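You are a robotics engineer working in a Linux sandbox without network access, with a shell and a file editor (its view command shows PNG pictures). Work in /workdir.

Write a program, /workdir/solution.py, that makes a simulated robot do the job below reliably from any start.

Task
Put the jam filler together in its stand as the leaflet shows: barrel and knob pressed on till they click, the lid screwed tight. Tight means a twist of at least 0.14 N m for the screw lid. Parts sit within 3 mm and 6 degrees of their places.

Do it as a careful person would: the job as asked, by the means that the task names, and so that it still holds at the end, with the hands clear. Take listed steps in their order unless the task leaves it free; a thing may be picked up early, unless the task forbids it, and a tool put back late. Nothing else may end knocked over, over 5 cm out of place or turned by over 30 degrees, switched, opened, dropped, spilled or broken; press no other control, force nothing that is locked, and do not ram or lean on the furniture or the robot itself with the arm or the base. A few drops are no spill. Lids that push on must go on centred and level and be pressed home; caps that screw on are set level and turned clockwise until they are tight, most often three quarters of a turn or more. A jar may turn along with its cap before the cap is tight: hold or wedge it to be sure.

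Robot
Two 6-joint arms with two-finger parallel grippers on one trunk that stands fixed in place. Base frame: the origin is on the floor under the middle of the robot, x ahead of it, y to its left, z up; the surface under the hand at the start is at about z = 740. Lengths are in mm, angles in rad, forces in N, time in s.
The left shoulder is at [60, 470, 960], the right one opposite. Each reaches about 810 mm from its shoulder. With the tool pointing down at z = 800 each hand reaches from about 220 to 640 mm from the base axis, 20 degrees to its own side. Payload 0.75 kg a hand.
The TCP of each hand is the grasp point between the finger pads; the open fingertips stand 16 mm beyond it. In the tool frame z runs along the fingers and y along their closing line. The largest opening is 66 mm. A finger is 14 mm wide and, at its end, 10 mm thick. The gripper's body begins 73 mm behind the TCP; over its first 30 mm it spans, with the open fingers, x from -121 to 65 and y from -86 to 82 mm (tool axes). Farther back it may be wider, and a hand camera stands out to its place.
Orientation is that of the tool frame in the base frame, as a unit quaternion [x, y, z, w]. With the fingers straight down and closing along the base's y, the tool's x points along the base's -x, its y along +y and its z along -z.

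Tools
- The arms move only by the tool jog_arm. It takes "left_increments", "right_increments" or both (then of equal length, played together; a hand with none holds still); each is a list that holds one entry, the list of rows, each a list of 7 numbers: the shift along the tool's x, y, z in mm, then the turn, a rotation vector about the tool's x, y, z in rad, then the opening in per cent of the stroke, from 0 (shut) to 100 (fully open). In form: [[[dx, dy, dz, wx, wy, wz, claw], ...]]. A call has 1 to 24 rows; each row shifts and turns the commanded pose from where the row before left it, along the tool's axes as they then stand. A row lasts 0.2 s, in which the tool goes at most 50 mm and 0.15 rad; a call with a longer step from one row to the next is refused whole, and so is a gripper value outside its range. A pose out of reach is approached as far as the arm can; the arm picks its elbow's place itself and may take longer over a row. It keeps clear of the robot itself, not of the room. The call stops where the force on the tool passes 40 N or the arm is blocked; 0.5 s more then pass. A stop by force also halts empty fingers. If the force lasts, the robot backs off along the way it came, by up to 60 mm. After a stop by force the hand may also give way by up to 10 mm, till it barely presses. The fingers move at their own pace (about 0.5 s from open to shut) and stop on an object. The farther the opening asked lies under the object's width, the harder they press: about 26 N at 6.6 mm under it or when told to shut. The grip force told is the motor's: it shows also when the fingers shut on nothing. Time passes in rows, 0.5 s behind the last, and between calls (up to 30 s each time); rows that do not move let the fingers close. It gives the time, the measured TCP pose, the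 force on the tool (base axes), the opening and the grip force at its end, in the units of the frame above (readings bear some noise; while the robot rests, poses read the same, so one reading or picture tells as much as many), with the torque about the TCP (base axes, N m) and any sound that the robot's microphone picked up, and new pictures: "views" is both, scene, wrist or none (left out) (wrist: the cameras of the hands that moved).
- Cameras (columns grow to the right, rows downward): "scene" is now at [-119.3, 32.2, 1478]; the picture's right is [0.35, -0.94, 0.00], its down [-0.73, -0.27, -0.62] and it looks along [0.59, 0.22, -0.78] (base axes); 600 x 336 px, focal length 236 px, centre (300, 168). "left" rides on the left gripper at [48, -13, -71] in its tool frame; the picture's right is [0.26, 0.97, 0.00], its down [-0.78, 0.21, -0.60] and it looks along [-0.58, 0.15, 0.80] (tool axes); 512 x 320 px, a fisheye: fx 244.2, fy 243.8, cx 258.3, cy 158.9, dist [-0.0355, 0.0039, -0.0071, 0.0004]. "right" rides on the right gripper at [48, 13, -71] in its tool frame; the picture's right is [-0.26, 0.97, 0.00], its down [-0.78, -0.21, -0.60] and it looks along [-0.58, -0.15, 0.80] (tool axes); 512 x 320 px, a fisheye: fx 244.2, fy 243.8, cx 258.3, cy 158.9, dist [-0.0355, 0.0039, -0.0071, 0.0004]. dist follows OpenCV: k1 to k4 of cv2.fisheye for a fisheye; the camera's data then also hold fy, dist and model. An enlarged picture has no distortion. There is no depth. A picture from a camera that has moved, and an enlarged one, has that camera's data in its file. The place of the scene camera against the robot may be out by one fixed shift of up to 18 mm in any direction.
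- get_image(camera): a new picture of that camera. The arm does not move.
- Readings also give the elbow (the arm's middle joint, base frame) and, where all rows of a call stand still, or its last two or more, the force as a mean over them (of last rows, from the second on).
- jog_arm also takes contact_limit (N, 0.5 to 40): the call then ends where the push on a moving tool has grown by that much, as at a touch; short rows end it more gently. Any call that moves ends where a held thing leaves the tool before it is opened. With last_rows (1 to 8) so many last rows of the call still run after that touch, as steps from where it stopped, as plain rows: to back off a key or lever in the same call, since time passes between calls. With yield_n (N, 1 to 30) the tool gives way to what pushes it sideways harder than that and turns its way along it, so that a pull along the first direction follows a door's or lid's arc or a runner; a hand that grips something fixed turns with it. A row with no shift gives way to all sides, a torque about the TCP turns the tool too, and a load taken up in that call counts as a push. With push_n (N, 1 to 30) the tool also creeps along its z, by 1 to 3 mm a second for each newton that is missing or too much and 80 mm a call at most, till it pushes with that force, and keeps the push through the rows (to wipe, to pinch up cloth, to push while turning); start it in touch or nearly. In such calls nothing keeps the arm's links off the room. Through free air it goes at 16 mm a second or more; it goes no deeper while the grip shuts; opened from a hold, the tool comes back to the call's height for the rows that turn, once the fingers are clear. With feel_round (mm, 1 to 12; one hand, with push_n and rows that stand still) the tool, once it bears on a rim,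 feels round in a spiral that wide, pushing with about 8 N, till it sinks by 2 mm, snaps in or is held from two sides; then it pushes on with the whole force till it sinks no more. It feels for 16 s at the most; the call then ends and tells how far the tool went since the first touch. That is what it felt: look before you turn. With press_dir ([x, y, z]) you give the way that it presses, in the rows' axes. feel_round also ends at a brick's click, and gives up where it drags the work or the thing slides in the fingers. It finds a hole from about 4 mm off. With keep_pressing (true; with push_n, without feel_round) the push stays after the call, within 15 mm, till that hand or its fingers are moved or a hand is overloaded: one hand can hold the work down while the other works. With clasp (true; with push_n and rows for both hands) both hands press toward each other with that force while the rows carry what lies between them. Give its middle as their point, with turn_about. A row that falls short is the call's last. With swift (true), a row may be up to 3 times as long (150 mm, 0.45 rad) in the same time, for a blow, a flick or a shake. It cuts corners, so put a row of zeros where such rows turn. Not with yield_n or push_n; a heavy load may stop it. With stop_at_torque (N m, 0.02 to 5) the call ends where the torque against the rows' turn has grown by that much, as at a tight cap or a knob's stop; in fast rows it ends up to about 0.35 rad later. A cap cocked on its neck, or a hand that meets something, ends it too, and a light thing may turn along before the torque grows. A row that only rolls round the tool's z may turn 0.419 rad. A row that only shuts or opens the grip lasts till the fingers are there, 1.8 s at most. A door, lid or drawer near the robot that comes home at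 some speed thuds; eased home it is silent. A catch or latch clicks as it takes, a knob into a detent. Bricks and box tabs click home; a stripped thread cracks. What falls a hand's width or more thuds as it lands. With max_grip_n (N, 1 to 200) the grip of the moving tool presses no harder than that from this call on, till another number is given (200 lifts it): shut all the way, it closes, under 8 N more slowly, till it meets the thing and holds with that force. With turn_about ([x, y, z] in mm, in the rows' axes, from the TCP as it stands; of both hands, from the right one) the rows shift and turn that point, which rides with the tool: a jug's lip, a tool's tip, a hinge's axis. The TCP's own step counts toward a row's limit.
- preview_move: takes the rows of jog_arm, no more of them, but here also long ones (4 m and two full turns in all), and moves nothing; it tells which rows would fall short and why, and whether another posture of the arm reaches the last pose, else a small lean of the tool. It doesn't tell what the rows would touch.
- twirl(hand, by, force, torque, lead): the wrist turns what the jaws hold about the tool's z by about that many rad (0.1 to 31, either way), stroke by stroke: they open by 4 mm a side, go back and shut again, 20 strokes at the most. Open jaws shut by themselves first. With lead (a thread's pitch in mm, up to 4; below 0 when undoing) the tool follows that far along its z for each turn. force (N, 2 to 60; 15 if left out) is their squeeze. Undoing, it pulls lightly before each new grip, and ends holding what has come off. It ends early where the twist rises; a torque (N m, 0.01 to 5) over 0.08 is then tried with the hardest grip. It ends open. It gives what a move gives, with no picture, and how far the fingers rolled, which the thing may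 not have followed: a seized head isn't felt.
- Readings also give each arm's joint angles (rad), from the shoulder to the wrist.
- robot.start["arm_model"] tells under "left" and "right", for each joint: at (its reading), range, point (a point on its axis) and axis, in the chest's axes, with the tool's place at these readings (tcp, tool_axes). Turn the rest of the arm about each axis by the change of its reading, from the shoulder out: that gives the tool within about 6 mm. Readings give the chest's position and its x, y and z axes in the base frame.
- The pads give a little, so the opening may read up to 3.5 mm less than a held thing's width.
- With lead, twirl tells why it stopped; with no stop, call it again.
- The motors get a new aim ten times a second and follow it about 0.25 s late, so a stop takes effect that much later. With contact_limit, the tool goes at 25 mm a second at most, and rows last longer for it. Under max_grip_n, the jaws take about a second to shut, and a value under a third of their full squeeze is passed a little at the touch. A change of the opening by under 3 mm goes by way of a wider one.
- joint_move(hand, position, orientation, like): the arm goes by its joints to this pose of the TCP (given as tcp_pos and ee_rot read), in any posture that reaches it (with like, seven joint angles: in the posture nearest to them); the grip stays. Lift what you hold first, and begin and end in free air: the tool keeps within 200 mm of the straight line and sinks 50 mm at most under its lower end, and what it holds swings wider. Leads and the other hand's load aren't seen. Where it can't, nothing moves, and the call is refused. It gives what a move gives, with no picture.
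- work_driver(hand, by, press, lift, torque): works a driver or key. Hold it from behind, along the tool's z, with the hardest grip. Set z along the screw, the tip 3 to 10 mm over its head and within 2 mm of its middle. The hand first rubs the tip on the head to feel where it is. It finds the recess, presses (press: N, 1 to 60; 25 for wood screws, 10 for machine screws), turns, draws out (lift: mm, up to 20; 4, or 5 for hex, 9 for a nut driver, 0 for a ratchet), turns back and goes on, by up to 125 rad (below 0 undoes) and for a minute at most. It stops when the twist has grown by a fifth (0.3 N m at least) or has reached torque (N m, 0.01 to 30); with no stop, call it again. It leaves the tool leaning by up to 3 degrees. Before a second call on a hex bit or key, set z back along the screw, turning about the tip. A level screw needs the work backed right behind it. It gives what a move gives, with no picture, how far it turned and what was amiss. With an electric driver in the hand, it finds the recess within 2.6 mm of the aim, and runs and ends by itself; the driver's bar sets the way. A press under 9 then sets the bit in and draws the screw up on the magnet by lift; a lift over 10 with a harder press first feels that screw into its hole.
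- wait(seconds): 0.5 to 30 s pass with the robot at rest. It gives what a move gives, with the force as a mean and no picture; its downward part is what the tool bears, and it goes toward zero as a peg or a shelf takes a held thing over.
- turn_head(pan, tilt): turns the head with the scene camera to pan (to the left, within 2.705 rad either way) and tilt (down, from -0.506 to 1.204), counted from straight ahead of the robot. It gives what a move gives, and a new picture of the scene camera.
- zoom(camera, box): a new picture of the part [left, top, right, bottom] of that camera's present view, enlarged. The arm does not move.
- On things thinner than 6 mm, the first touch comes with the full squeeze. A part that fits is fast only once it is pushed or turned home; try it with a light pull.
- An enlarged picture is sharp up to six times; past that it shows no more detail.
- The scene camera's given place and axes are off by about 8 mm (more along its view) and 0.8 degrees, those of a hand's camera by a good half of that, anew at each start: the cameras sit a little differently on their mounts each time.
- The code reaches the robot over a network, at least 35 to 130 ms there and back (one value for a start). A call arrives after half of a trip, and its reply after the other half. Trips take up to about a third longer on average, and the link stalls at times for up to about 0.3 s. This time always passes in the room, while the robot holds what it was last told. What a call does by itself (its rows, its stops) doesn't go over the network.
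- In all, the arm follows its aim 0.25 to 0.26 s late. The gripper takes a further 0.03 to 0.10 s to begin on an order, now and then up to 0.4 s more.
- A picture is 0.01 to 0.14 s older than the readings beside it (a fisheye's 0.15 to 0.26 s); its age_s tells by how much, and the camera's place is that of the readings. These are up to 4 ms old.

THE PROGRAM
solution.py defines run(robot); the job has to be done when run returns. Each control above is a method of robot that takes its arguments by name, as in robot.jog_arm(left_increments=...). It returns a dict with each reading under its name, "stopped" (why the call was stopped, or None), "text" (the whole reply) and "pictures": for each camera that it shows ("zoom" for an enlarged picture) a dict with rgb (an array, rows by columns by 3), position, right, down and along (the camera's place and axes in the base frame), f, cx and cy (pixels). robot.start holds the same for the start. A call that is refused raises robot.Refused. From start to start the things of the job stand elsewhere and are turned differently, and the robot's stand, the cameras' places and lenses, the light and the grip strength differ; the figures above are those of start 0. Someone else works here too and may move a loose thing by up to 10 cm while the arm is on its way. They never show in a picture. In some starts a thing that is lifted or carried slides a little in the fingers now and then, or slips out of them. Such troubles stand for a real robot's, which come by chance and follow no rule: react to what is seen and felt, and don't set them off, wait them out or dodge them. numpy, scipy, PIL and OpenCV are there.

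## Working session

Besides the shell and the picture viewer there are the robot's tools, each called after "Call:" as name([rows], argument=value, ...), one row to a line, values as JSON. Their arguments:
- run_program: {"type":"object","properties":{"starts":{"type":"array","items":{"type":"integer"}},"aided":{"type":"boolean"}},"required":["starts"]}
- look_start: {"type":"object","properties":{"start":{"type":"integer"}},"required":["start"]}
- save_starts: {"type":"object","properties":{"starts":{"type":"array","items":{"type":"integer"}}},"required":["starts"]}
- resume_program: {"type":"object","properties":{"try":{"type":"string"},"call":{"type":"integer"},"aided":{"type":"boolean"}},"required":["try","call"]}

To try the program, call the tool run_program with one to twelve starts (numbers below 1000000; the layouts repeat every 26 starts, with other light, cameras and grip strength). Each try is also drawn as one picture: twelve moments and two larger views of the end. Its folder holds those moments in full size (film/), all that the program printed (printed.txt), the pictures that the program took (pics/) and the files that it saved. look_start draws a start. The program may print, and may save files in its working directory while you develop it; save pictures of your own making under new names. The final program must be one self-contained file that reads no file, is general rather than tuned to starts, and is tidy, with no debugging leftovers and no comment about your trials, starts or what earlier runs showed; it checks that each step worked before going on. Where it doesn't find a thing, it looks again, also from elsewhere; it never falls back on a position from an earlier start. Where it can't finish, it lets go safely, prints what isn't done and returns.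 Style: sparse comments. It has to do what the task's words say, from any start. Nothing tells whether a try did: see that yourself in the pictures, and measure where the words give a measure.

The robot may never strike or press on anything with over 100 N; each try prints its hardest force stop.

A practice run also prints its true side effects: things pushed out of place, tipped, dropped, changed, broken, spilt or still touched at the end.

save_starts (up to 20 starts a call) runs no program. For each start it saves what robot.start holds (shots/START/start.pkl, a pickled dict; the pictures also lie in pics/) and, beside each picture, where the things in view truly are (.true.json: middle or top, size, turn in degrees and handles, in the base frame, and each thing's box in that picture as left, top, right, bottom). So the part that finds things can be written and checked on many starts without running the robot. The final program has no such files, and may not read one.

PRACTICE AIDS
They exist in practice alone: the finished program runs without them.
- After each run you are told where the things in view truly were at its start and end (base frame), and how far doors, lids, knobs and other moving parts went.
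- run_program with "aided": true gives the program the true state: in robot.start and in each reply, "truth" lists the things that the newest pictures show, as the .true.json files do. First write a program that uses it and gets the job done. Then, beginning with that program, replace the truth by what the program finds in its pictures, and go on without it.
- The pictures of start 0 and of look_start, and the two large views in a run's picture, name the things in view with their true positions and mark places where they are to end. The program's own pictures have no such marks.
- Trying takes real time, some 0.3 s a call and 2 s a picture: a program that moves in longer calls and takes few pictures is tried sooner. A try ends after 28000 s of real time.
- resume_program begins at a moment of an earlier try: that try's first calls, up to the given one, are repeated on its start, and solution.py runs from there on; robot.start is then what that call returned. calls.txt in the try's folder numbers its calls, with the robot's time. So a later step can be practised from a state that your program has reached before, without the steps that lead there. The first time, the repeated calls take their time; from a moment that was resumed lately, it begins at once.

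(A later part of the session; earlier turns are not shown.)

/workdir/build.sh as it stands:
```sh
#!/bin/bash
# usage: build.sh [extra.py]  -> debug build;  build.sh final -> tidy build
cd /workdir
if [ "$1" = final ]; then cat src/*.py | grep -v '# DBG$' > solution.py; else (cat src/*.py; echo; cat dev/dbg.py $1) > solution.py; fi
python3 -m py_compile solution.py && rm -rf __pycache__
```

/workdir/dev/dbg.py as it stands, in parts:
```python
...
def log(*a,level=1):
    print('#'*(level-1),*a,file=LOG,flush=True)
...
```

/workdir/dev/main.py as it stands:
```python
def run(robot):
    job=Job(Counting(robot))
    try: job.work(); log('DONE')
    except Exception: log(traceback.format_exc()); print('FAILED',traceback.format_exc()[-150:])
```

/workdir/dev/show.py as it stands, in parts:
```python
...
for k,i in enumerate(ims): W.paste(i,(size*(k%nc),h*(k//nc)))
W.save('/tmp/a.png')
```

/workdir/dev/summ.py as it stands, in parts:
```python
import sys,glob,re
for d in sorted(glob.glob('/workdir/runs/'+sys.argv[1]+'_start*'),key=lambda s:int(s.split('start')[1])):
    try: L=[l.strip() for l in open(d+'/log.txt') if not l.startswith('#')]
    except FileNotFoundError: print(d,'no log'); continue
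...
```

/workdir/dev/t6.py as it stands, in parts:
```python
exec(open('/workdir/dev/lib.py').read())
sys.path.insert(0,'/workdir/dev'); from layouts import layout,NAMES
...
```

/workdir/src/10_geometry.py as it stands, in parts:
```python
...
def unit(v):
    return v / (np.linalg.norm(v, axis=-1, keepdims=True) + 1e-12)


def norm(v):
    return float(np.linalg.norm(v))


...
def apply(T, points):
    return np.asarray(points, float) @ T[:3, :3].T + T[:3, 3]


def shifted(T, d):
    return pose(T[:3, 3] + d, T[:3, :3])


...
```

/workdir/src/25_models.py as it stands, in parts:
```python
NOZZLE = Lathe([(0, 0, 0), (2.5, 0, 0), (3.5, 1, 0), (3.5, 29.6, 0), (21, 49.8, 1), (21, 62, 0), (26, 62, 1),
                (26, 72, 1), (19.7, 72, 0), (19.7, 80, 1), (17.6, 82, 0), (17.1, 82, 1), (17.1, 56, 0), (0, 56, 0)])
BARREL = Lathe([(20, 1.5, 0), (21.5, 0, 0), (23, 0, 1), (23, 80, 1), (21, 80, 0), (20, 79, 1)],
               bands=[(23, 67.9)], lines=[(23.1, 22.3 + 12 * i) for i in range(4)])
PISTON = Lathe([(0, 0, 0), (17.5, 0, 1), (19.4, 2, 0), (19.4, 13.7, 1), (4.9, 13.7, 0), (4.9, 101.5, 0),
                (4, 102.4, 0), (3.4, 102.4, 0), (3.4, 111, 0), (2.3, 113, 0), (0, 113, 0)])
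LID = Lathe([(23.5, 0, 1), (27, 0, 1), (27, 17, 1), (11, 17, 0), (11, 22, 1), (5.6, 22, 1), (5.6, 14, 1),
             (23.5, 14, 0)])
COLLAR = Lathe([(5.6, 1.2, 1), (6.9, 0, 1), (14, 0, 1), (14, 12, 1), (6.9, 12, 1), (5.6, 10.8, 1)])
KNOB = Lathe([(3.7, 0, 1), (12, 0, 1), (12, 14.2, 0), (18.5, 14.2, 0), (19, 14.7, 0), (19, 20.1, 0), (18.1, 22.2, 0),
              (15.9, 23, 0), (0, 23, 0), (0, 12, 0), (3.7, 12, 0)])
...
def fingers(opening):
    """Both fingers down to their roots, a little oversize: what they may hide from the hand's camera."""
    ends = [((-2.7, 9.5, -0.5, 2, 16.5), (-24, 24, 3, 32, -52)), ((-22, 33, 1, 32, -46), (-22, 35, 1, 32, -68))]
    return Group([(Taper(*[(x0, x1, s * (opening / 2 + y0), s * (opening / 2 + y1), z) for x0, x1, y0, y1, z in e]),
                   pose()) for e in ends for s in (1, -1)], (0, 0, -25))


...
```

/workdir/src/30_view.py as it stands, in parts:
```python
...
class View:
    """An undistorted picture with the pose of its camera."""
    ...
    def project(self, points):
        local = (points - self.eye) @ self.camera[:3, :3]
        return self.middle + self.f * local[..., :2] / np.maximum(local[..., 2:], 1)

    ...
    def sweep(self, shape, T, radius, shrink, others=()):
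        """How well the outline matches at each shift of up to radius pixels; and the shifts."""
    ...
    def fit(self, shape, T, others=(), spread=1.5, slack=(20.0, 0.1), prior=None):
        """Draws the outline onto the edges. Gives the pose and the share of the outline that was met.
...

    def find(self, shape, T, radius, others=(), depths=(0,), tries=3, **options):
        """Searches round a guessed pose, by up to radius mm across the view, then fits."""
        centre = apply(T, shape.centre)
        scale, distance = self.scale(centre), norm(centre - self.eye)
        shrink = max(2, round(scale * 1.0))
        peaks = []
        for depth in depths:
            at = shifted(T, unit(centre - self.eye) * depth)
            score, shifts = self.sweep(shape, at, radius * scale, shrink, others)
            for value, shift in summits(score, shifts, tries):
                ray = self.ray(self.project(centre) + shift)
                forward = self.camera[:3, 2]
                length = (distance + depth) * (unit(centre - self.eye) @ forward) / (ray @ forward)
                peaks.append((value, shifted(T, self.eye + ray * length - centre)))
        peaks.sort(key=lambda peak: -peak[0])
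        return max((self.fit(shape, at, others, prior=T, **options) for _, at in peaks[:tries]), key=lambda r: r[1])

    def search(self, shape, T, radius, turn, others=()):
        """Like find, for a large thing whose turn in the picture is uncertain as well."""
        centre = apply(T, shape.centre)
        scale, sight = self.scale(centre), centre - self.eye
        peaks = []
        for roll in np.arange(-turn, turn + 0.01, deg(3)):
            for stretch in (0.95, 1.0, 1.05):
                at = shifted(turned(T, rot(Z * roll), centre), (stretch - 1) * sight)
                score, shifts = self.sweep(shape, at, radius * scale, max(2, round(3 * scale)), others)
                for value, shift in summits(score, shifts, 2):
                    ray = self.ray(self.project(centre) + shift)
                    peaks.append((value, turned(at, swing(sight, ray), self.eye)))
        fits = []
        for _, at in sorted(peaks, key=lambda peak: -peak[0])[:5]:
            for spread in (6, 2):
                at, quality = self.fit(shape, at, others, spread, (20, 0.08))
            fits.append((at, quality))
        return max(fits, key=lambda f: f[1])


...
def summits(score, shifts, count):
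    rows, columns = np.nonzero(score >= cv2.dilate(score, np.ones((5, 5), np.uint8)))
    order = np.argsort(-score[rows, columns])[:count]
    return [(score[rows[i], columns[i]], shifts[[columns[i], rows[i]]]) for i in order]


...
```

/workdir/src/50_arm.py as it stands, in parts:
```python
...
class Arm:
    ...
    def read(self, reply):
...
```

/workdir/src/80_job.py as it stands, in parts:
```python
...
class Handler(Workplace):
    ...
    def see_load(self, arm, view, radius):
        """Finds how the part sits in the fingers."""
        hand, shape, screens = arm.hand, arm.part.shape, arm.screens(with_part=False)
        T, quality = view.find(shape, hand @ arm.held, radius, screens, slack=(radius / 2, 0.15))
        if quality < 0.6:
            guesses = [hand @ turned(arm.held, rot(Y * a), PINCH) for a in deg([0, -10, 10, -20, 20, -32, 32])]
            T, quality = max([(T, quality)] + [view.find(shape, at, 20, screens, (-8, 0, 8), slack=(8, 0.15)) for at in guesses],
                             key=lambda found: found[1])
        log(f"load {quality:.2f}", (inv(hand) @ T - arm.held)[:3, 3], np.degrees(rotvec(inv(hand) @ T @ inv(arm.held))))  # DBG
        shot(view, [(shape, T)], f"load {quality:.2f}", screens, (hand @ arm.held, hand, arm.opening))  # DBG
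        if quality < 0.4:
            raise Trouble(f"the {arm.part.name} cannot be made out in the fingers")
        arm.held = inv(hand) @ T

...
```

```bash
cd /workdir && python3 - <<'EOF'
import re
s=open('src/30_view.py').read()
old=s[s.index('    def find(self, shape, T, radius'):s.index('    def search(self')]
new='''    def find(self, shape, T, radius, others=(), slack=(20.0, 0.1), tries=4):
        """Searches round a guessed pose, by up to radius mm across the view and less along it, then fits."""
        guess, best = T, (T, 0.0)
        for _ in range(3):
            centre = apply(T, shape.centre)
            scale, sight = self.scale(centre), centre - self.eye
            peaks = []
            for depth in (0, -radius / 2.5, radius / 2.5):
                at = shifted(T, unit(sight) * depth)
                score, shifts = self.sweep(shape, at, radius * scale, max(2, round(0.7 * scale)), others)
                for value, shift in summits(score, shifts, tries):
                    ray, forward = self.ray(self.project(centre) + shift), self.camera[:3, 2]
                    length = (norm(sight) + depth) * (unit(sight) @ forward) / (ray @ forward)
                    peaks.append((value - 0.03 * (depth != 0), shifted(T, self.eye + ray * length - centre)))
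            peaks.sort(key=lambda peak: -peak[0])
            best = max([best] + [self.fit(shape, at, others, slack=slack, prior=guess) for _, at in peaks[:tries]],
                       key=lambda found: found[1])
            shift = apply(best[0], shape.centre) - centre
            if norm(shift) < 3:
                break
            T, radius = shifted(T, shift), min(radius, 12)
        return best

'''
s=s.replace(old,new); open('src/30_view.py','w').write(s)
for f in ('src/50_arm.py','src/80_job.py'):
    s=open(f).read()
    s=re.sub(r'depths=\([^)]*\), ','',s); s=s.replace('screens, (-8, 0, 8), slack','screens, slack')
    open(f,'w').write(s)
EOF
grep -n '\.find(' src/*.py | cut -c1-170
cat > dev/t8.py <<'EOF'
exec(open('/workdir/dev/lib.py').read())
rng=np.random.default_rng(0); SH=dict(nozzle=NOZZLE,barrel=BARREL,piston=PISTON,lid=LID,collar=COLLAR,knob=KNOB)
res={}
for d in sorted(glob.glob('runs/'+sys.argv[1])):
    L=open(d+'/log.txt').read().split('\n')
    for i,l in enumerate(L):
        if l.startswith(' sight') and not any(x.startswith(' sight') for x in L[i-6:i]) and float(l.split()[-1])<50:
            name=l.split()[1]; n=int(L[i+1].split('[s')[1][:-1]); sh=SH[name]
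            p,cam,(T0,hand,op),txt=pickle.load(open(f'{d}/s{n:03d}.pkl','rb')); v=View(p,cam); others=[(fingers(op),hand)]
            fs=[]; t0=time.time()
            for k in range(6):
                g=shifted(T0,rng.normal(size=3)*[7,7,2]*(k>0)); fs.append(v.find(sh,g,25,others,slack=(25,0.15)))
            b=max(fs,key=lambda f:f[1]); e=[norm(apply(f[0],sh.centre)-apply(b[0],sh.centre)) for f in fs]
            res.setdefault(name,[]).extend(e)
            if max(e)>1.5: print(d[-7:],n,name,np.array([f[1] for f in fs]),np.array(e),f'{(time.time()-t0)/6:.1f}s')
print({k:f'{np.mean(np.array(v)<1.5):.2f}' for k,v in res.items()})
EOF
export OMP_NUM_THREADS=1; (python3 dev/t8.py '023_start[12]*' > /tmp/o1 &  python3 dev/t8.py '023_start6' > /tmp/o2; wait); cat /tmp/o1 /tmp/o2
```

```text
src/50_arm.py:201:        T, quality = view.find(shape, self.hand, 9, slack=(8, 0.002))
src/70_workplace.py:64:            T, quality = overview.find(thing)
src/70_workplace.py:72:            T, quality = overview.find(part)
src/70_workplace.py:76:                T, match = view.find(part.shape, shifted(counter.seat(part), 3 * Z), 6, counter.bodies([part]), slack=(2, 0.03))
src/80_job.py:14:        T, quality = view.find(part.shape, part.pose, radius, others, slack=(radius, 0.15))
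src/80_job.py:46:        T, quality = view.find(shape, hand @ arm.held, radius, screens, slack=(radius / 2, 0.15))
src/80_job.py:49:            T, quality = max([(T, quality)] + [view.find(shape, at, 20, screens, slack=(8, 0.15)) for at in guesses],
src/80_job.py:85:        seen, quality = view.find(shape, T, radius, others, slack=(radius, 0.02))
src/80_job.py:89:            seen, match = view.find(shape, seen, 4, others, slack=(2, 0.02))
src/80_job.py:175:        seen, quality = max((view.find(part.shape, shifted(seat, Z * rise), 6, others, slack=(3, 0.08)) for rise in (0, 6)),
start23 29 barrel [0.6  0.6  0.6  0.6  0.6  0.36] [0.   0.   0.   0.   0.   8.52] 1.2s
{'nozzle': '1.00', 'barrel': '0.97', 'piston': '1.00', 'lid': '1.00', 'collar': '1.00', 'knob': '1.00'}
{'nozzle': '1.00', 'barrel': '1.00', 'piston': '1.00', 'lid': '1.00', 'collar': '1.00', 'knob': '1.00'}
```

```bash
cd /workdir && ./build.sh dev/main.py && df -h . | tail -1
```

```text
/dev/vda        252G  2.7G   79G   4% /
```

Call:
run_program(starts=[0,2,4,5,7,8,12,13,15,18,22,25])

```text
start 0: the program ran to its end; ended at 271 s after 163 calls; force stops 0; side effects: none; picture: runs/024_start0/film.png
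truly, at the start (base frame, mm): filler stand middle [434.0, -158.0, 782.0], turned -121.0 degrees; long nozzle middle [534.0, 315.0, 781.0], turned 104.0 degrees; piston middle [477.0, -25.0, 796.0], turned 44.0 degrees; stop collar middle [600.0, 58.0, 751.0], turned -106.0 degrees; barrel middle [338.0, 176.0, 763.0], turned 79.0 degrees; screw lid middle [389.0, 319.0, 751.0], turned 1.0 degrees; knob middle [353.0, 69.0, 751.0], turned 69.0 degrees; drying board middle [501.0, 160.0, 777.0], turned -93.0 degrees
truly, at the end (base frame, mm): filler stand middle [434.0, -158.0, 782.0], turned -121.0 degrees; long nozzle middle [424.0, -153.0, 804.0], turned 149.0 degrees; piston middle [477.0, -25.0, 796.0], turned 44.0 degrees; stop collar middle [600.0, 58.0, 751.0], turned -106.0 degrees; barrel middle [338.0, 176.0, 763.0], turned 79.0 degrees; screw lid middle [389.0, 319.0, 751.0], turned 1.0 degrees; knob middle [353.0, 69.0, 751.0], turned 69.0 degrees; drying board middle [501.0, 160.0, 777.0], turned -93.0 degrees
FAILED ~~~~~~~~~~~~^^
Refused: it found no way there; nothing moved

start 2: the program ran to its end; ended at 529 s after 431 calls; force stops 0; side effects: none; picture: runs/024_start2/film.png
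truly, at the start (base frame, mm): filler stand middle [344.0, 18.0, 782.0], turned -162.0 degrees; long nozzle middle [561.0, 303.0, 781.0], turned 37.0 degrees; piston middle [317.0, 232.0, 796.0], turned -161.0 degrees; stop collar middle [556.0, -51.0, 746.0], turned -162.0 degrees; barrel middle [558.0, 28.0, 780.0], turned 56.0 degrees; screw lid middle [306.0, 156.0, 751.0], turned -63.0 degrees; knob middle [526.0, 195.0, 760.0], turned 173.0 degrees; drying board middle [440.0, 250.0, 777.0], turned -90.0 degrees; filler leaflet middle [722.0, 106.0, 873.0], turned -91.0 degrees
truly, at the end (base frame, mm): filler stand middle [344.0, 18.0, 782.0], turned -162.0 degrees; long nozzle middle [340.0, 29.0, 804.0], turned -44.0 degrees; piston middle [339.0, 29.0, 902.0], turned 129.0 degrees; stop collar middle [339.0, 29.0, 931.0], turned -144.0 degrees; barrel middle [340.0, 29.0, 875.0], turned 37.0 degrees; screw lid middle [340.0, 29.0, 914.0], turned -143.0 degrees; knob middle [339.0, 29.0, 959.0], turned 123.0 degrees

start 4: the program ran to its end; ended at 717 s after 577 calls; force stops 0; side effects: none; picture: runs/024_start4/film.png
truly, at the start (base frame, mm): filler stand middle [491.0, -142.0, 782.0], turned -17.0 degrees; long nozzle middle [658.0, 75.0, 781.0], turned -42.0 degrees; piston middle [346.0, 312.0, 744.0], turned 118.0 degrees; stop collar middle [557.0, 357.0, 746.0], turned 151.0 degrees; barrel middle [408.0, 130.0, 780.0], turned -111.0 degrees; screw lid middle [524.0, 47.0, 756.0], turned -93.0 degrees; knob middle [436.0, 45.0, 751.0], turned 90.0 degrees; drying board middle [540.0, 200.0, 777.0], turned -90.0 degrees
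truly, at the end (base frame, mm): filler stand middle [491.0, -142.0, 782.0], turned -17.0 degrees; long nozzle middle [486.0, -154.0, 804.0], turned -92.0 degrees; piston middle [487.0, -154.0, 901.0], turned 174.0 degrees; stop collar middle [487.0, -154.0, 931.0], turned 117.0 degrees; barrel middle [486.0, -154.0, 875.0], turned 168.0 degrees; screw lid middle [486.0, -154.0, 914.0], turned -104.0 degrees; knob middle [487.0, -154.0, 959.0], turned 84.0 degrees

start 5: the program ran to its end; ended at 337 s after 212 calls; force stops 0; side effects: none; picture: runs/024_start5/film.png
truly, at the start (base frame, mm): filler stand middle [522.0, -222.0, 782.0], turned -113.0 degrees; long nozzle middle [496.0, 152.0, 790.0], turned 34.0 degrees; piston middle [593.0, 177.0, 796.0], turned 144.0 degrees; stop collar middle [538.0, 2.0, 746.0], turned -146.0 degrees; barrel middle [436.0, 385.0, 780.0], turned -16.0 degrees; screw lid middle [312.0, 216.0, 751.0], turned 32.0 degrees; knob middle [375.0, 129.0, 760.0], turned 140.0 degrees; drying board middle [440.0, 200.0, 777.0], turned -90.0 degrees
truly, at the end (base frame, mm): filler stand middle [522.0, -222.0, 782.0], turned -113.0 degrees; long nozzle middle [361.0, 43.0, 757.0], turned -147.0 degrees; piston middle [593.0, 177.0, 796.0], turned 144.0 degrees; stop collar middle [538.0, 2.0, 746.0], turned -146.0 degrees; barrel middle [436.0, 385.0, 780.0], turned -16.0 degrees; screw lid middle [312.0, 216.0, 751.0], turned 32.0 degrees; knob middle [375.0, 129.0, 760.0], turned 140.0 degrees; drying board middle [440.0, 200.0, 777.0], turned -90.0 degrees; filler leaflet middle [745.0, 35.0, 873.0], turned -92.0 degrees
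FAILED oad
    raise Trouble(f"the {self.part.name} is not properly between the fingers")
<run_path>.Trouble: the nozzle is not properly between the fingers

start 7: the program ran to its end; ended at 254 s after 173 calls; force stops 0; side effects: fill barrel is still touched; picture: runs/024_start7/film.png
truly, at the start (base frame, mm): filler stand middle [382.0, -123.0, 782.0], turned -71.0 degrees; long nozzle middle [490.0, 231.0, 790.0], turned 30.0 degrees; piston middle [342.0, 41.0, 796.0], turned -85.0 degrees; stop collar middle [466.0, 399.0, 746.0], turned -19.0 degrees; barrel middle [603.0, 155.0, 763.0], turned -87.0 degrees; screw lid middle [299.0, 156.0, 751.0], turned 92.0 degrees; knob middle [525.0, 78.0, 760.0], turned -97.0 degrees; drying board middle [440.0, 200.0, 777.0], turned -90.0 degrees
truly, at the end (base frame, mm): filler stand middle [382.0, -123.0, 782.0], turned -71.0 degrees; long nozzle middle [370.0, -127.0, 804.0], turned 51.0 degrees; piston middle [342.0, 41.0, 796.0], turned -85.0 degrees; stop collar middle [466.0, 399.0, 746.0], turned -19.0 degrees; barrel middle [290.0, -25.0, 960.0], turned -12.0 degrees; screw lid middle [299.0, 156.0, 751.0], turned 92.0 degrees; knob middle [525.0, 78.0, 760.0], turned -97.0 degrees; drying board middle [440.0, 200.0, 777.0], turned -90.0 degrees
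FAILED ~~~~~~~~~~~~^^
Refused: it found no way there; nothing moved

start 8: the program ran to its end; ended at 216 s after 129 calls; force stops 0; side effects: none; picture: runs/024_start8/film.png
truly, at the start (base frame, mm): filler stand middle [514.0, -247.0, 782.0], turned 127.0 degrees; long nozzle middle [502.0, 180.0, 790.0], turned 32.0 degrees; piston middle [610.0, 27.0, 766.0], turned -62.0 degrees; stop collar middle [339.0, 79.0, 753.0], turned -119.0 degrees; barrel middle [302.0, 210.0, 780.0], turned 16.0 degrees; screw lid middle [420.0, 322.0, 751.0], turned -24.0 degrees; knob middle [349.0, -121.0, 751.0], turned 106.0 degrees; drying board middle [440.0, 150.0, 777.0], turned -90.0 degrees; filler leaflet middle [751.0, -22.0, 873.0], turned -86.0 degrees
truly, at the end (base frame, mm): filler stand middle [514.0, -247.0, 782.0], turned 127.0 degrees; long nozzle middle [276.0, 59.0, 781.0], turned 122.0 degrees; piston middle [610.0, 27.0, 766.0], turned -62.0 degrees; stop collar middle [279.0, 120.0, 746.0], turned -140.0 degrees; barrel middle [302.0, 210.0, 780.0], turned 16.0 degrees; screw lid middle [420.0, 322.0, 751.0], turned -24.0 degrees; knob middle [349.0, -121.0, 751.0], turned 106.0 degrees
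FAILED line 1136, in plan
    raise Trouble(f"no hand can bring the {part.name} to the stand")
<run_path>.Trouble: no hand can bring the nozzle to the stand

start 12: the program ran to its end; ended at 359 s after 198 calls; force stops 0; side effects: none; picture: runs/024_start12/film.png
truly, at the start (base frame, mm): filler stand middle [510.0, -247.0, 782.0], turned -15.0 degrees; long nozzle middle [513.0, 299.0, 781.0], turned -117.0 degrees; piston middle [406.0, 60.0, 805.0], turned 62.0 degrees; stop collar middle [479.0, -34.0, 746.0], turned 40.0 degrees; barrel middle [607.0, 83.0, 763.0], turned -96.0 degrees; screw lid middle [425.0, 327.0, 751.0], turned -94.0 degrees; knob middle [367.0, 209.0, 760.0], turned -16.0 degrees; drying board middle [448.0, 138.0, 777.0], turned -91.0 degrees; filler leaflet middle [766.0, -22.0, 873.0], turned -91.0 degrees
truly, at the end (base frame, mm): filler stand middle [510.0, -247.0, 782.0], turned -15.0 degrees; long nozzle middle [325.0, -36.0, 757.0], turned 126.0 degrees; piston middle [406.0, 60.0, 805.0], turned 62.0 degrees; stop collar middle [479.0, -34.0, 746.0], turned 40.0 degrees; barrel middle [607.0, 83.0, 763.0], turned -96.0 degrees; screw lid middle [425.0, 327.0, 751.0], turned -94.0 degrees; knob middle [367.0, 209.0, 760.0], turned -16.0 degrees; drying board middle [448.0, 138.0, 777.0], turned -91.0 degrees
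FAILED oad
    raise Trouble(f"the {self.part.name} is not properly between the fingers")
<run_path>.Trouble: the nozzle is not properly between the fingers

start 13: the program ran to its end; ended at 586 s after 464 calls; force stops 0; side effects: none; picture: runs/024_start13/film.png
truly, at the start (base frame, mm): filler stand middle [373.0, -199.0, 782.0], turned -17.0 degrees; long nozzle middle [562.0, 334.0, 781.0], turned 116.0 degrees; piston middle [338.0, -3.0, 796.0], turned -66.0 degrees; stop collar middle [567.0, 157.0, 746.0], turned -56.0 degrees; barrel middle [470.0, 78.0, 780.0], turned 30.0 degrees; screw lid middle [306.0, 141.0, 751.0], turned -52.0 degrees; knob middle [558.0, 52.0, 751.0], turned 173.0 degrees; drying board middle [440.0, 250.0, 777.0], turned -90.0 degrees; filler leaflet middle [742.0, 75.0, 873.0], turned -92.0 degrees
truly, at the end (base frame, mm): filler stand middle [373.0, -199.0, 782.0], turned -17.0 degrees; long nozzle middle [369.0, -211.0, 804.0], turned 1.0 degrees; piston middle [369.0, -212.0, 901.0], turned -92.0 degrees; stop collar middle [505.0, -285.0, 746.0], turned -87.0 degrees; barrel middle [369.0, -211.0, 875.0], turned -37.0 degrees; screw lid middle [369.0, -211.0, 914.0], turned -123.0 degrees; knob middle [558.0, 52.0, 751.0], turned 173.0 degrees
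FAILED 
  File "solution.py", line 1600, in advance
    raise Trouble(f"the {part.name} is not to be seen")
<run_path>.Trouble: the collar is not to be seen

start 15: the program ran to its end; ended at 104 s after 73 calls; force stops 0; side effects: none; picture: runs/024_start15/film.png
truly, at the start (base frame, mm): filler stand middle [382.0, 7.0, 782.0], turned 179.0 degrees; long nozzle middle [354.0, 206.0, 790.0], turned -72.0 degrees; piston middle [545.0, -75.0, 796.0], turned 46.0 degrees; stop collar middle [582.0, 339.0, 746.0], turned 101.0 degrees; barrel middle [461.0, 222.0, 789.0], turned 131.0 degrees; screw lid middle [306.0, 296.0, 751.0], turned -64.0 degrees; knob middle [374.0, 376.0, 760.0], turned 27.0 degrees; drying board middle [440.0, 250.0, 777.0], turned -90.0 degrees
truly, at the end (base frame, mm): filler stand middle [382.0, 7.0, 782.0], turned 179.0 degrees; long nozzle middle [354.0, 206.0, 790.0], turned -72.0 degrees; piston middle [545.0, -75.0, 796.0], turned 46.0 degrees; stop collar middle [582.0, 339.0, 746.0], turned 101.0 degrees; barrel middle [461.0, 222.0, 789.0], turned 131.0 degrees; screw lid middle [306.0, 296.0, 751.0], turned -64.0 degrees; knob middle [374.0, 376.0, 760.0], turned 27.0 degrees
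FAILED  raise Trouble(f"the {arm.side} hand's camera cannot make out the {thing.name}")
<run_path>.Trouble: the left hand's camera cannot make out the board

start 18: the program ran to its end; ended at 343 s after 216 calls; force stops 0; side effects: none; picture: runs/024_start18/film.png
truly, at the start (base frame, mm): filler stand middle [494.0, -193.0, 782.0], turned 78.0 degrees; long nozzle middle [566.0, 238.0, 781.0], turned -62.0 degrees; piston middle [530.0, 146.0, 805.0], turned -64.0 degrees; stop collar middle [428.0, 54.0, 746.0], turned -88.0 degrees; barrel middle [369.0, 387.0, 780.0], turned -176.0 degrees; screw lid middle [615.0, 341.0, 751.0], turned -108.0 degrees; knob middle [320.0, 140.0, 755.0], turned -101.0 degrees; drying board middle [440.0, 200.0, 777.0], turned -90.0 degrees; filler leaflet middle [751.0, 63.0, 873.0], turned -96.0 degrees
truly, at the end (base frame, mm): filler stand middle [494.0, -193.0, 782.0], turned 78.0 degrees; long nozzle middle [325.0, 39.0, 757.0], turned -128.0 degrees; piston middle [530.0, 146.0, 805.0], turned -64.0 degrees; stop collar middle [428.0, 54.0, 746.0], turned -88.0 degrees; barrel middle [369.0, 387.0, 780.0], turned -176.0 degrees; screw lid middle [615.0, 341.0, 751.0], turned -108.0 degrees; knob middle [320.0, 140.0, 755.0], turned -101.0 degrees; drying board middle [440.0, 200.0, 777.0], turned -90.0 degrees
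FAILED oad
    raise Trouble(f"the {self.part.name} is not properly between the fingers")
<run_path>.Trouble: the nozzle is not properly between the fingers

start 22: the program ran to its end; ended at 633 s after 513 calls; force stops 0; side effects: none; picture: runs/024_start22/film.png
truly, at the start (base frame, mm): filler stand middle [551.0, -173.0, 782.0], turned 12.0 degrees; long nozzle middle [379.0, 118.0, 781.0], turned -55.0 degrees; piston middle [462.0, 433.0, 752.0], turned 4.0 degrees; stop collar middle [563.0, 114.0, 755.0], turned -135.0 degrees; barrel middle [629.0, 373.0, 763.0], turned 133.0 degrees; screw lid middle [352.0, 312.0, 751.0], turned -90.0 degrees; knob middle [499.0, 17.0, 751.0], turned -20.0 degrees; drying board middle [490.0, 200.0, 777.0], turned -90.0 degrees; filler leaflet middle [770.0, 22.0, 873.0], turned -88.0 degrees
truly, at the end (base frame, mm): filler stand middle [551.0, -173.0, 782.0], turned 12.0 degrees; long nozzle middle [553.0, -185.0, 804.0], turned -141.0 degrees; piston middle [553.0, -186.0, 901.0], turned 108.0 degrees; stop collar middle [553.0, -185.0, 931.0], turned 146.0 degrees; barrel middle [553.0, -185.0, 875.0], turned -152.0 degrees; screw lid middle [553.0, -186.0, 914.0], turned -113.0 degrees; knob middle [553.0, -186.0, 959.0], turned -40.0 degrees

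start 25: the program ran to its end; ended at 416 s after 343 calls; force stops 0; side effects: none; picture: runs/024_start25/film.png
truly, at the start (base frame, mm): filler stand middle [527.0, -148.0, 782.0], turned 103.0 degrees; long nozzle middle [564.0, 134.0, 790.0], turned 108.0 degrees; piston middle [356.0, 315.0, 796.0], turned 123.0 degrees; stop collar middle [464.0, 254.0, 755.0], turned -107.0 degrees; barrel middle [530.0, 334.0, 780.0], turned -63.0 degrees; screw lid middle [377.0, 169.0, 756.0], turned -79.0 degrees; knob middle [488.0, 52.0, 760.0], turned 110.0 degrees; drying board middle [490.0, 150.0, 777.0], turned -90.0 degrees
truly, at the end (base frame, mm): filler stand middle [527.0, -148.0, 782.0], turned 103.0 degrees; long nozzle middle [539.0, -145.0, 804.0], turned -179.0 degrees; piston middle [539.0, -144.0, 901.0], turned 121.0 degrees; stop collar middle [464.0, 254.0, 755.0], turned -107.0 degrees; barrel middle [539.0, -145.0, 875.0], turned -84.0 degrees; screw lid middle [349.0, 235.0, 751.0], turned -100.0 degrees; knob middle [488.0, 52.0, 760.0], turned 110.0 degrees
FAILED ^^^
  File "solution.py", line 1600, in advance
    raise Trouble(f"the {part.name} is not to be seen")
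<run_path>.Trouble: the lid is not to be seen
```

```bash
cd /workdir && python3 dev/summ.py 024
```

```text
024_start0 F25.6 sur0.58boa cal0.71rig sig0.71noz loa0.76 ass0.76 ins0.74noz 
    | noz:L40 i-0.2 | bar:L60> **TROUBLE the barrel is not properly between the fingers** | bar:L50> **TROUBLE it found no way there; nothing moved** | bar:L50> **TROUBLE it found no way there; nothing moved** | bar:L50> **TROUBLE it found no way there; nothing moved** | bar:L50> **TROUBLE it found no way there; nothing moved** CRASH Refused: it found no way there; nothing moved
024_start2 F20.8 sur0.71noz cal0.73rig sig0.69lid loa0.7 ass0.64 ins0.65lid 
    | noz:L20 i-0.3 | bar:L30> | bar:L20 snap@12 i-0.1 | pis:L10 i1.2 | lid:L10 route-3 route-12 i7.5 stl0/27 T133/0.25 i0.5 | col:R30 i-1.2 | kno:L20 snap@low i-1.4 DONE
024_start4 F32.1 sur0.68sta cal0.69rig sig0.29kno loa0.68 ass0.62 ins0.61pis 
    | noz:L50> **TROUBLE it found no way there; nothing moved** | noz:L50> | noz:R40 **TROUBLE it found no way there; nothing moved** | noz:R40 i0.4 | bar:L20> | bar:R10 snap@15 i0.2 | pis:L110> | pis:L70> **TROUBLE it found no way there; nothing moved** | pis:L70> | pis:R10 i0.9 | lid:R30 i6.3 str0/27 T131/0.27 i0.3 | col:L20> | col:R10 i-1.7 | kno:R30 **TROUBLE the knob is not where it was** | kno:R20 snap@low i-2.7 DONE
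024_start5 F20.8 sur0.61pis cal0.7rig sig0.67noz loa0.81 
    | noz:L50> | noz:R40 **TROUBLE the nozzle is not properly between the fingers** | noz:R40 **TROUBLE the nozzle is not properly between the fingers** | noz:R40 **TROUBLE the nozzle is not properly between the fingers** | noz:R40 **TROUBLE the nozzle is not properly between the fingers** | noz:R40 **TROUBLE the nozzle is not properly between the fingers** CRASH <run_path>.Trouble: the nozzle is not properly between the fingers
024_start7 F33.0 sur0.6bar cal0.71lef sig0.7bar loa0.74 ass0.71 ins0.68noz 
    | noz:L30 i-0.1 | bar:L120> | bar:L60> **TROUBLE it found no way there; nothing moved** | bar:L60> **TROUBLE it found no way there; nothing moved** | bar:L60> **TROUBLE it found no way there; nothing moved** | bar:L60> **TROUBLE it found no way there; nothing moved** | bar:L60> **TROUBLE it found no way there; nothing moved** CRASH Refused: it found no way there; nothing moved
024_start8 F19.8 sur0.63noz cal0.66lef sig0.11noz loa0.83 
    | noz:L-20> | noz:R40 **TROUBLE the nozzle is not where it was** | noz:R40 **TROUBLE the right arm was stopped (stopped (right hand): the held thin** **TROUBLE no hand can bring the nozzle to the stand** **TROUBLE no hand can bring the nozzle to the stand** **TROUBLE no hand can bring the nozzle to the stand** CRASH <run_path>.Trouble: no hand can bring the nozzle to the stand
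024_start12 F32.8 sur0.57boa cal0.64rig sig0.1noz loa0.83 
    | noz:L50> | noz:R40 **TROUBLE the nozzle is not where it was** | noz:R40 **TROUBLE the nozzle is not properly between the fingers** | noz:R40 **TROUBLE the nozzle is not properly between the fingers** | noz:R40 **TROUBLE the nozzle is not properly between the fingers** | noz:R40 **TROUBLE the nozzle is not properly between the fingers** CRASH <run_path>.Trouble: the nozzle is not properly between the fingers
024_start13 F20.1 sur0.0col cal0.69lef sig0.66lid loa0.71 ass0.63 ins0.63lid 
    | noz:L-40> | noz:R40 i-0.0 | bar:L10> | bar:R10 snap@12 i0.2 | pis:R10 i0.4 | lid:R30 i7.0 str0/27 T131/0.29 i0.1 | col:L20> | col:R10 thud@TRO **TROUBLE the collar is not properly between the fingers** | col:R-30> **TROUBLE it found no way there; nothing moved** route-14 | col:R-30> **TROUBLE it found no way there; nothing moved** | col:R-30> thud@TRO **TROUBLE the right arm was stopped (stopped (right hand): the held thin** **TROUBLE the collar is not to be seen** CRASH <run_path>.Trouble: the collar is not to be seen
024_start15 F sur0.37boa cal0.35lef 
    CRASH <run_path>.Trouble: the left hand's camera cannot make out the board
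024_start18 F28.3 sur0.67bar cal0.77lef sig0.68noz loa0.84 
    | noz:L-20> | noz:R40 **TROUBLE the nozzle is not properly between the fingers** | noz:R40 **TROUBLE the nozzle is not properly between the fingers** | noz:R40 **TROUBLE the nozzle is not properly between the fingers** | noz:R40 **TROUBLE the nozzle is not properly between the fingers** | noz:R40 **TROUBLE the nozzle is not properly between the fingers** CRASH <run_path>.Trouble: the nozzle is not properly between the fingers
024_start22 F33.3 sur0.57sta cal0.67rig sig0.6bar loa0.61 ass0.48 ins0.58lid 
    | noz:R30 i-0.1 | bar:L110> **REPLAN the barrel lies otherwise than it seemed** | bar:L-90> | bar:L70> | bar:R10 i0.8 | pis:L70> **TROUBLE it found no way there; nothing moved** | pis:L70> | pis:R20 i-0.5 | lid:L10> | lid:R20 i-0.2 str0/27 T9/0.25 i-1.1 | col:L20> | col:R20 i-1.8 | kno:R30 snap@5 i-1.6 DONE
024_start25 F32.6 sur0.16lid cal0.73lef sig0.1lid loa0.76 ass0.74 ins0.7noz 
    | noz:L40> **TROUBLE it found no way there; nothing moved** | noz:L40> | noz:R40 i-0.1 | bar:L20> | bar:R10 snap@12 i-0.0 | pis:L10> | pis:R20 i0.4 | lid:L20> **TROUBLE the lid is not where it was** **TROUBLE the lid is not to be seen** **TROUBLE the lid is not to be seen** **TROUBLE the lid is not to be seen** **TROUBLE the lid is not to be seen** CRASH <run_path>.Trouble: the lid is not to be seen
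```

```bash
cd /workdir && grep -A45 'plan barrel' runs/024_start22/log.txt | grep -v '^#\|checkp' | tail -22 | cut -c1-120; echo ...; grep -v '^#\|checkp' runs/024_start22/log.txt | grep -A32 'plan lid: right' | cut -c1-120; grep '  lower ' runs/024_start22/log.txt | sed -n '20,75p' | cut -c1-90 | head -0
```

```text
   lowered to 4.0 [ 0.3 -1. ] [-0.5  0.8  1.7]
   press 0 2.3 [0.1 0.5] [ 0.1  1.8 -2.7] -2.42 -0.14 
 plan barrel: right grip 0 lean 10 cost 0.0+0.1+0.0 None
 sight barrel 0.69 [12.7  0.8  0.3] tilt 0.3 hover 0.5
 sight barrel 0.67 [-0.4  0.  -0.2] tilt 0.3 hover 0.3
 gripped 44.5 force 32.9
 load 0.71 [-0.7 -0.9  0. ] [ 0.5 -0.4 -0.2]
 assembly 0.63 [-0.4 -0.6 -0.6] tilt 0.4
 load 0.70 [-0.2  0.2 -0.3] [-0.  -0.  -0.1]
 assembly 0.66 [-0.   0.1  0.2] tilt 0.3
 miss [ 0.2  0.3 -0.8]
   lowered to 0.4 [-0.9 -0. ] [ 1.1  1.2 12.2]
   press 5 0.3 [-0.8 -0.2] [ 3.5  3.1 15.5] 0.11 0.08 
   press 9 0.3 [-0.8 -0.2] [ 1.7  1.9 15.6] 0.11 0.05 
   press 12 0.2 [-0.8 -0.3] [ 5.5  3.1 20.5] 0.11 -0.01 
   press 15 0.2 [-0.8 -0.3] [ 0.8  1.3 19.9] 0.11 0.00 
   press 18 0.2 [-0.8 -0.3] [ 1.4  2.  23.5] 0.11 -0.02 
   press 21 0.1 [-0.8 -0.3] [ 5.2  3.5 28.8] 0.11 -0.03 
   press 24 0.0 [-0.7 -0.4] [ 4.6  3.5 33.3] 0.11 0.01 
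   press 0 0.3 [-0.2  0.3] [-5.  -1.4  4.9] 0.11 0.02 
 assembly 0.69 [ 0.2 -0.5 -0.5] tilt 0.4
 inspect barrel 0.68 [-0.6 -0.1  0.8] tilt 0.5
...
 plan lid: right grip 0 lean 20 cost 0.3+2.0+0.0 None
 sight lid 0.77 [14.1  0.3  0.4] tilt 0.6 hover 0.3
 sight lid 0.74 [-0.5 -0.1  0.1] tilt 0.6 hover 0.4
 gripped 52.1 force 33.4
 load 0.67 [ 0.3 -0.5 -0.8] [ 0.8 -0.2 -0.3]
 assembly 0.66 [ 0.5 -0.3 -0. ] tilt 0.5
   parts 0.61 [-0.1  0.3  0.2] tilt 0.5
 load 0.65 [-0.1 -0.3  0.2] [-0.1 -0.   0. ]
 assembly 0.54 [-0.1  0.  -0.5] tilt 0.3
   parts 0.54 [0.2 0.3 0.1] tilt 0.3
 miss [-0.5 -0.5 -2.1]
   lowered to 0.2 [ 0.9 -0.2] [-1.8 -1.3  7.4]
   press 0 3.2 [ 0.5 -0.1] [-2.5 -1.2 -1.8] 0.14 0.03 
 assembly 0.61 [-0.2 -0.1  0.2] tilt 0.4
   parts 0.60 [-0.  -0.1  0.1] tilt 0.3
 inspect lid 0.59 [ 0.2 -0.  -0.2] tilt 0.1
 stroke right pitch 0 span 27
 sight lid 0.74 [-0.2  0.1 -0.6] tilt 0.6 hover 149.8
 sight lid 0.70 [-1.3  0.6  0.3] tilt 0.4 hover 150.2
   lowered to 1.2 [ 0.5 -0.5] [ 4.   1.4 16.7]
   press 10 1.5 [ 1.4 -0.7] [-5.6 -5.2 11. ] -2.77 0.01 
   press 10 1.1 [ 0.6 -0.2] [-3.5 -3.4 17. ] -2.19 0.17 
   press 20 0.9 [ 0.4 -0.5] [ 9.6  4.8 32. ] -2.09 0.27 
   press 20 1.0 [ 0.1 -0.5] [ 2.9 -0.1 28.5] -1.99 0.29 
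   press 20 1.1 [-0.5 -0.5] [-3.6 -1.5 25.1] -1.89 0.27 
   press 0 1.5 [-0.4 -0.1] [-8.9 -6.   0.2] -1.87 0.01 
 tight after 9 twist 0.25 idle 0.03
 assembly 0.58 [-0.7  0.   0.6] tilt 0.6
   parts 0.64 [-0.3 -0.   0.5] tilt 0.6
 inspect lid 0.58 [ 0.6  0.1 -1.1] tilt 0.1
 plan collar: left grip 0 lean 20 cost 0.6+0.2+5.1 (array([362.,  12., 740.]), array([0., 0., 1.]))
 sight collar 0.89 [-3.2 -0.4 -0.3] tilt 0.1 hover -0.1
 sight collar 0.86 [-0.   0.  -0.2] tilt 0.2 hover -0.3
```

```bash
cd /workdir && grep -n 'band\|\[s\|^ plan\|REPLAN\|^ sight\|^ load\|^ insp' runs/024_start22/log.txt | sed -n '/plan barrel/,/plan piston/p' | cut -c1-110 | tr '\n' ' ' | sed 's/[0-9]*: plan/\n plan/g; s/  */ /g'; grep -m1 band runs/024_start22/log.txt
```

```text
 plan barrel: left grip 0 lean 110 cost 0.6+0.2+11.4 (array([350., 52., 763.]), array([ 0., -1., 0.])) 95: sight barrel 0.77 [ 5.7 2.6 -0.7] tilt 89.9 hover 0.0 96:# [s23] 97:# band 129.22266 99.11719 98: REPLAN the barrel lies otherwise than it seemed 
 plan barrel: left grip 0 lean -90 cost 0.7+0.1+11.8 (array([350., -28., 763.]), array([0., 1., 0.])) 100: sight barrel 0.65 [-0.5 -0.4 0.2] tilt 89.0 hover -0.4 101:# [s24] 102:# band 91.5 121.90625 104: sight barrel 0.60 [ 0.4 -0.2 -0.2] tilt 89.3 hover -0.5 105:# [s25] 106:# band 91.26172 120.0 110: load 0.61 [ 0.9 -1.4 -0.8] [ 0.5 -0.9 0.9] 111:# [s26] 
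 plan barrel: left grip 0 lean 70 cost 1.1+2.5+3.1 (array([350., 12., 740.]), array([0., 0., 1.])) 123: sight barrel 0.73 [-1.1 -2.5 1.1] tilt 89.7 hover 1.0 124:# [s27] 125:# band 0.0 151.40625 127: sight barrel 0.69 [-0.1 -0.2 -0.2] tilt 89.7 hover 0.8 128:# [s28] 129:# band 0.0 130.80078 133: load 0.77 [-0.6 1. 0.3] [-0.3 0.2 0.4] 134:# [s29] 
 plan barrel: right grip 0 lean 10 cost 0.0+0.1+0.0 None 149: sight barrel 0.69 [12.7 0.8 0.3] tilt 0.3 hover 0.5 150:# [s30] 151:# band 94.615234 87.38672 153: sight barrel 0.67 [-0.4 0. -0.2] tilt 0.3 hover 0.3 154:# [s31] 155:# band 97.10547 91.80469 160: load 0.71 [-0.7 -0.9 0. ] [ 0.5 -0.4 -0.2] 161:# [s32] 163:# [s33] 169: load 0.70 [-0.2 0.2 -0.3] [-0. -0. -0.1] 170:# [s34] 172:# [s35] 192:# [s36] 193: inspect barrel 0.68 [-0.6 -0.1 0.8] tilt 0.5 194:# [s37] 
 plan piston: left grip 0 lean 70 cost 1.7+2.2+4.8 (array([350., 60., 740.]), array([0., 0., 1.])) #   band 113.921875 171.07812
```

```bash
cd /workdir && cat > dev/raw.py <<'EOF'
import sys,glob,pickle,numpy as np
from PIL import Image, ImageDraw
# raw.py size cols run_start:n ...   (suffix 'o' = with overlay)
size=int(sys.argv[1]); nc=int(sys.argv[2]); ims=[]; d=None
for a in sys.argv[3:]:
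    if ':' in a: r,a=a.split(':'); d=glob.glob('/workdir/runs/'+r.replace('_','_start'))[0]
    if a.endswith('o'): im=Image.open(f'{d}/s{int(a[:-1]):03d}.jpg')
    else:
        im=Image.fromarray(pickle.load(open(f'{d}/s{int(a):03d}.pkl','rb'))[0]['rgb'].astype(np.uint8))
    im=im.resize((size,int(size*im.height/im.width)),Image.LANCZOS)
    if not a.endswith('o'): ImageDraw.Draw(im).text((3,3),a,fill=(255,255,0))
    ims.append(im)
h=max(i.height for i in ims); W=Image.new('RGB',(size*nc,h*((len(ims)+nc-1)//nc)))
for k,i in enumerate(ims): W.paste(i,(size*(k%nc),h*(k//nc)))
W.save('/tmp/a.png')
EOF
python3 dev/raw.py 330 4 024_22:23 24 25 26 27 29 30 32
```

```text
(no output)
```

View /tmp/a.png

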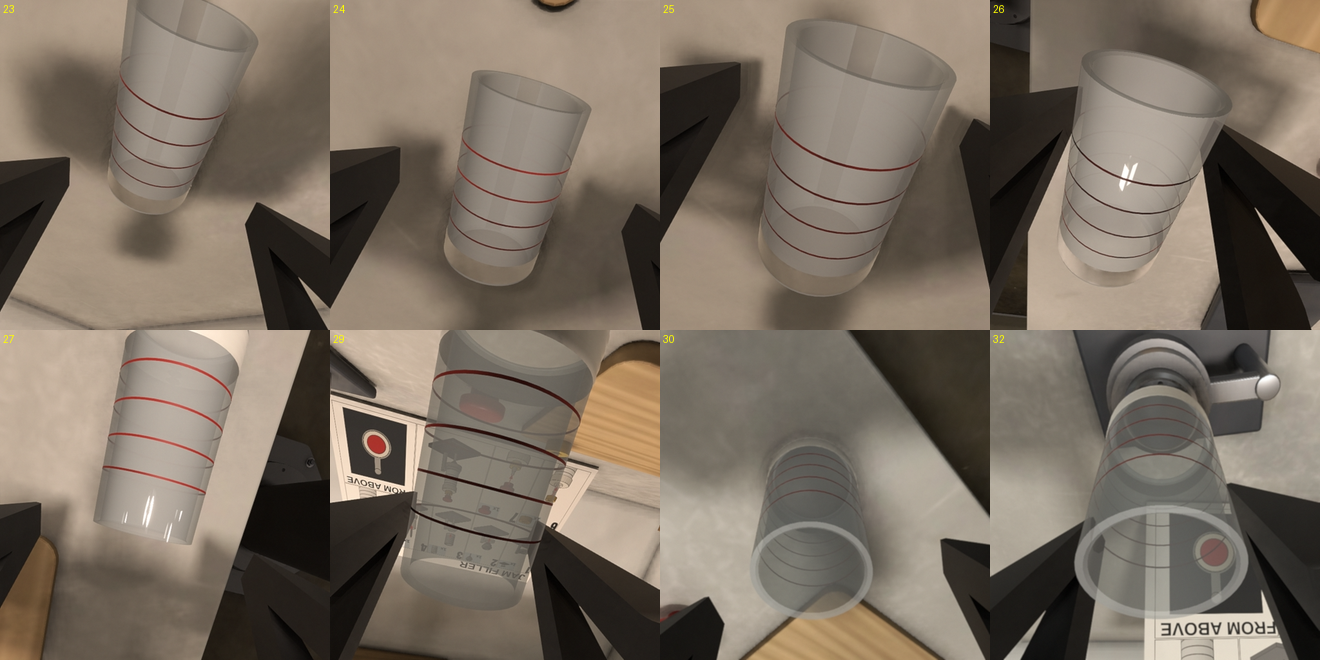

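```bash
cd /workdir && ls runs/024_start0 | grep -v '^s[0-9]' | tr '\n' ' '; tail -5 runs/024_start0/calls.txt | cut -c1-330; grep -A14 Traceback runs/024_start0/log.txt | grep 'line\|self\.' | cut -c1-120; grep -h -B1 'no way' runs/024_start{0,4,7,13,22,25}/log.txt | grep -v 'no way\|^--' | cut -c1-130
```

```text
calls.txt cp052_calibrated.pkl cp091_nozzle_lowered.pkl cp094_nozzle.pkl cp115_trouble.pkl cp127_trouble.pkl cp139_trouble.pkl cp151_trouble.pkl cp163_trouble.pkl film film.png log.txt pics printed.txt solution.py 155 243.4 s zoom
156 243.4 s zoom
157 243.5 s zoom
158 268.4 s jog_arm
159 270.9 s joint_move
  File "solution.py", line 1704, in run
  File "solution.py", line 1649, in work
    self.install(part)
  File "solution.py", line 1627, in install
    self.advance(part)
  File "solution.py", line 1603, in advance
    self.pick(arm, part, grasp, start)
  File "solution.py", line 1368, in pick
    self.travel(arm, backed(hand, STANDOFF))
 plan barrel: left grip 0 lean 50 cost 2.6+1.3+3.2 (array([386., -12., 740.]), array([0., 0., 1.]))
 plan barrel: left grip 0 lean 50 cost 2.6+1.3+3.2 (array([386., -12., 740.]), array([0., 0., 1.]))
 plan barrel: left grip 0 lean 50 cost 2.6+1.3+3.2 (array([386., -12., 740.]), array([0., 0., 1.]))
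 plan barrel: left grip 0 lean 50 cost 2.6+1.3+3.2 (array([386., -12., 740.]), array([0., 0., 1.]))
 gripped 50.7 force 32.1
 gripped 50.2 force 33.2
 gripped 8.6 force 33.5
 gripped 44.8 force 32.8
 plan barrel: left grip 0 lean 60 cost 0.0+1.9+3.2 (array([290., -24., 740.]), array([0., 0., 1.]))
 plan barrel: left grip 0 lean 60 cost 0.0+1.9+3.2 (array([290., -24., 740.]), array([0., 0., 1.]))
 plan barrel: left grip 0 lean 60 cost 0.0+1.9+3.2 (array([290., -24., 740.]), array([0., 0., 1.]))
 plan barrel: left grip 0 lean 60 cost 0.0+1.9+3.2 (array([290., -24., 740.]), array([0., 0., 1.]))
 gripped 26.5 force 20.1
 plan collar: right grip 1 lean -30 cost 0.0+1.8+4.9 (array([314., -48., 740.]), array([0., 0., 1.]))
 gripped 8.7 force 33.0
 gripped 50.5 force 32.6
```

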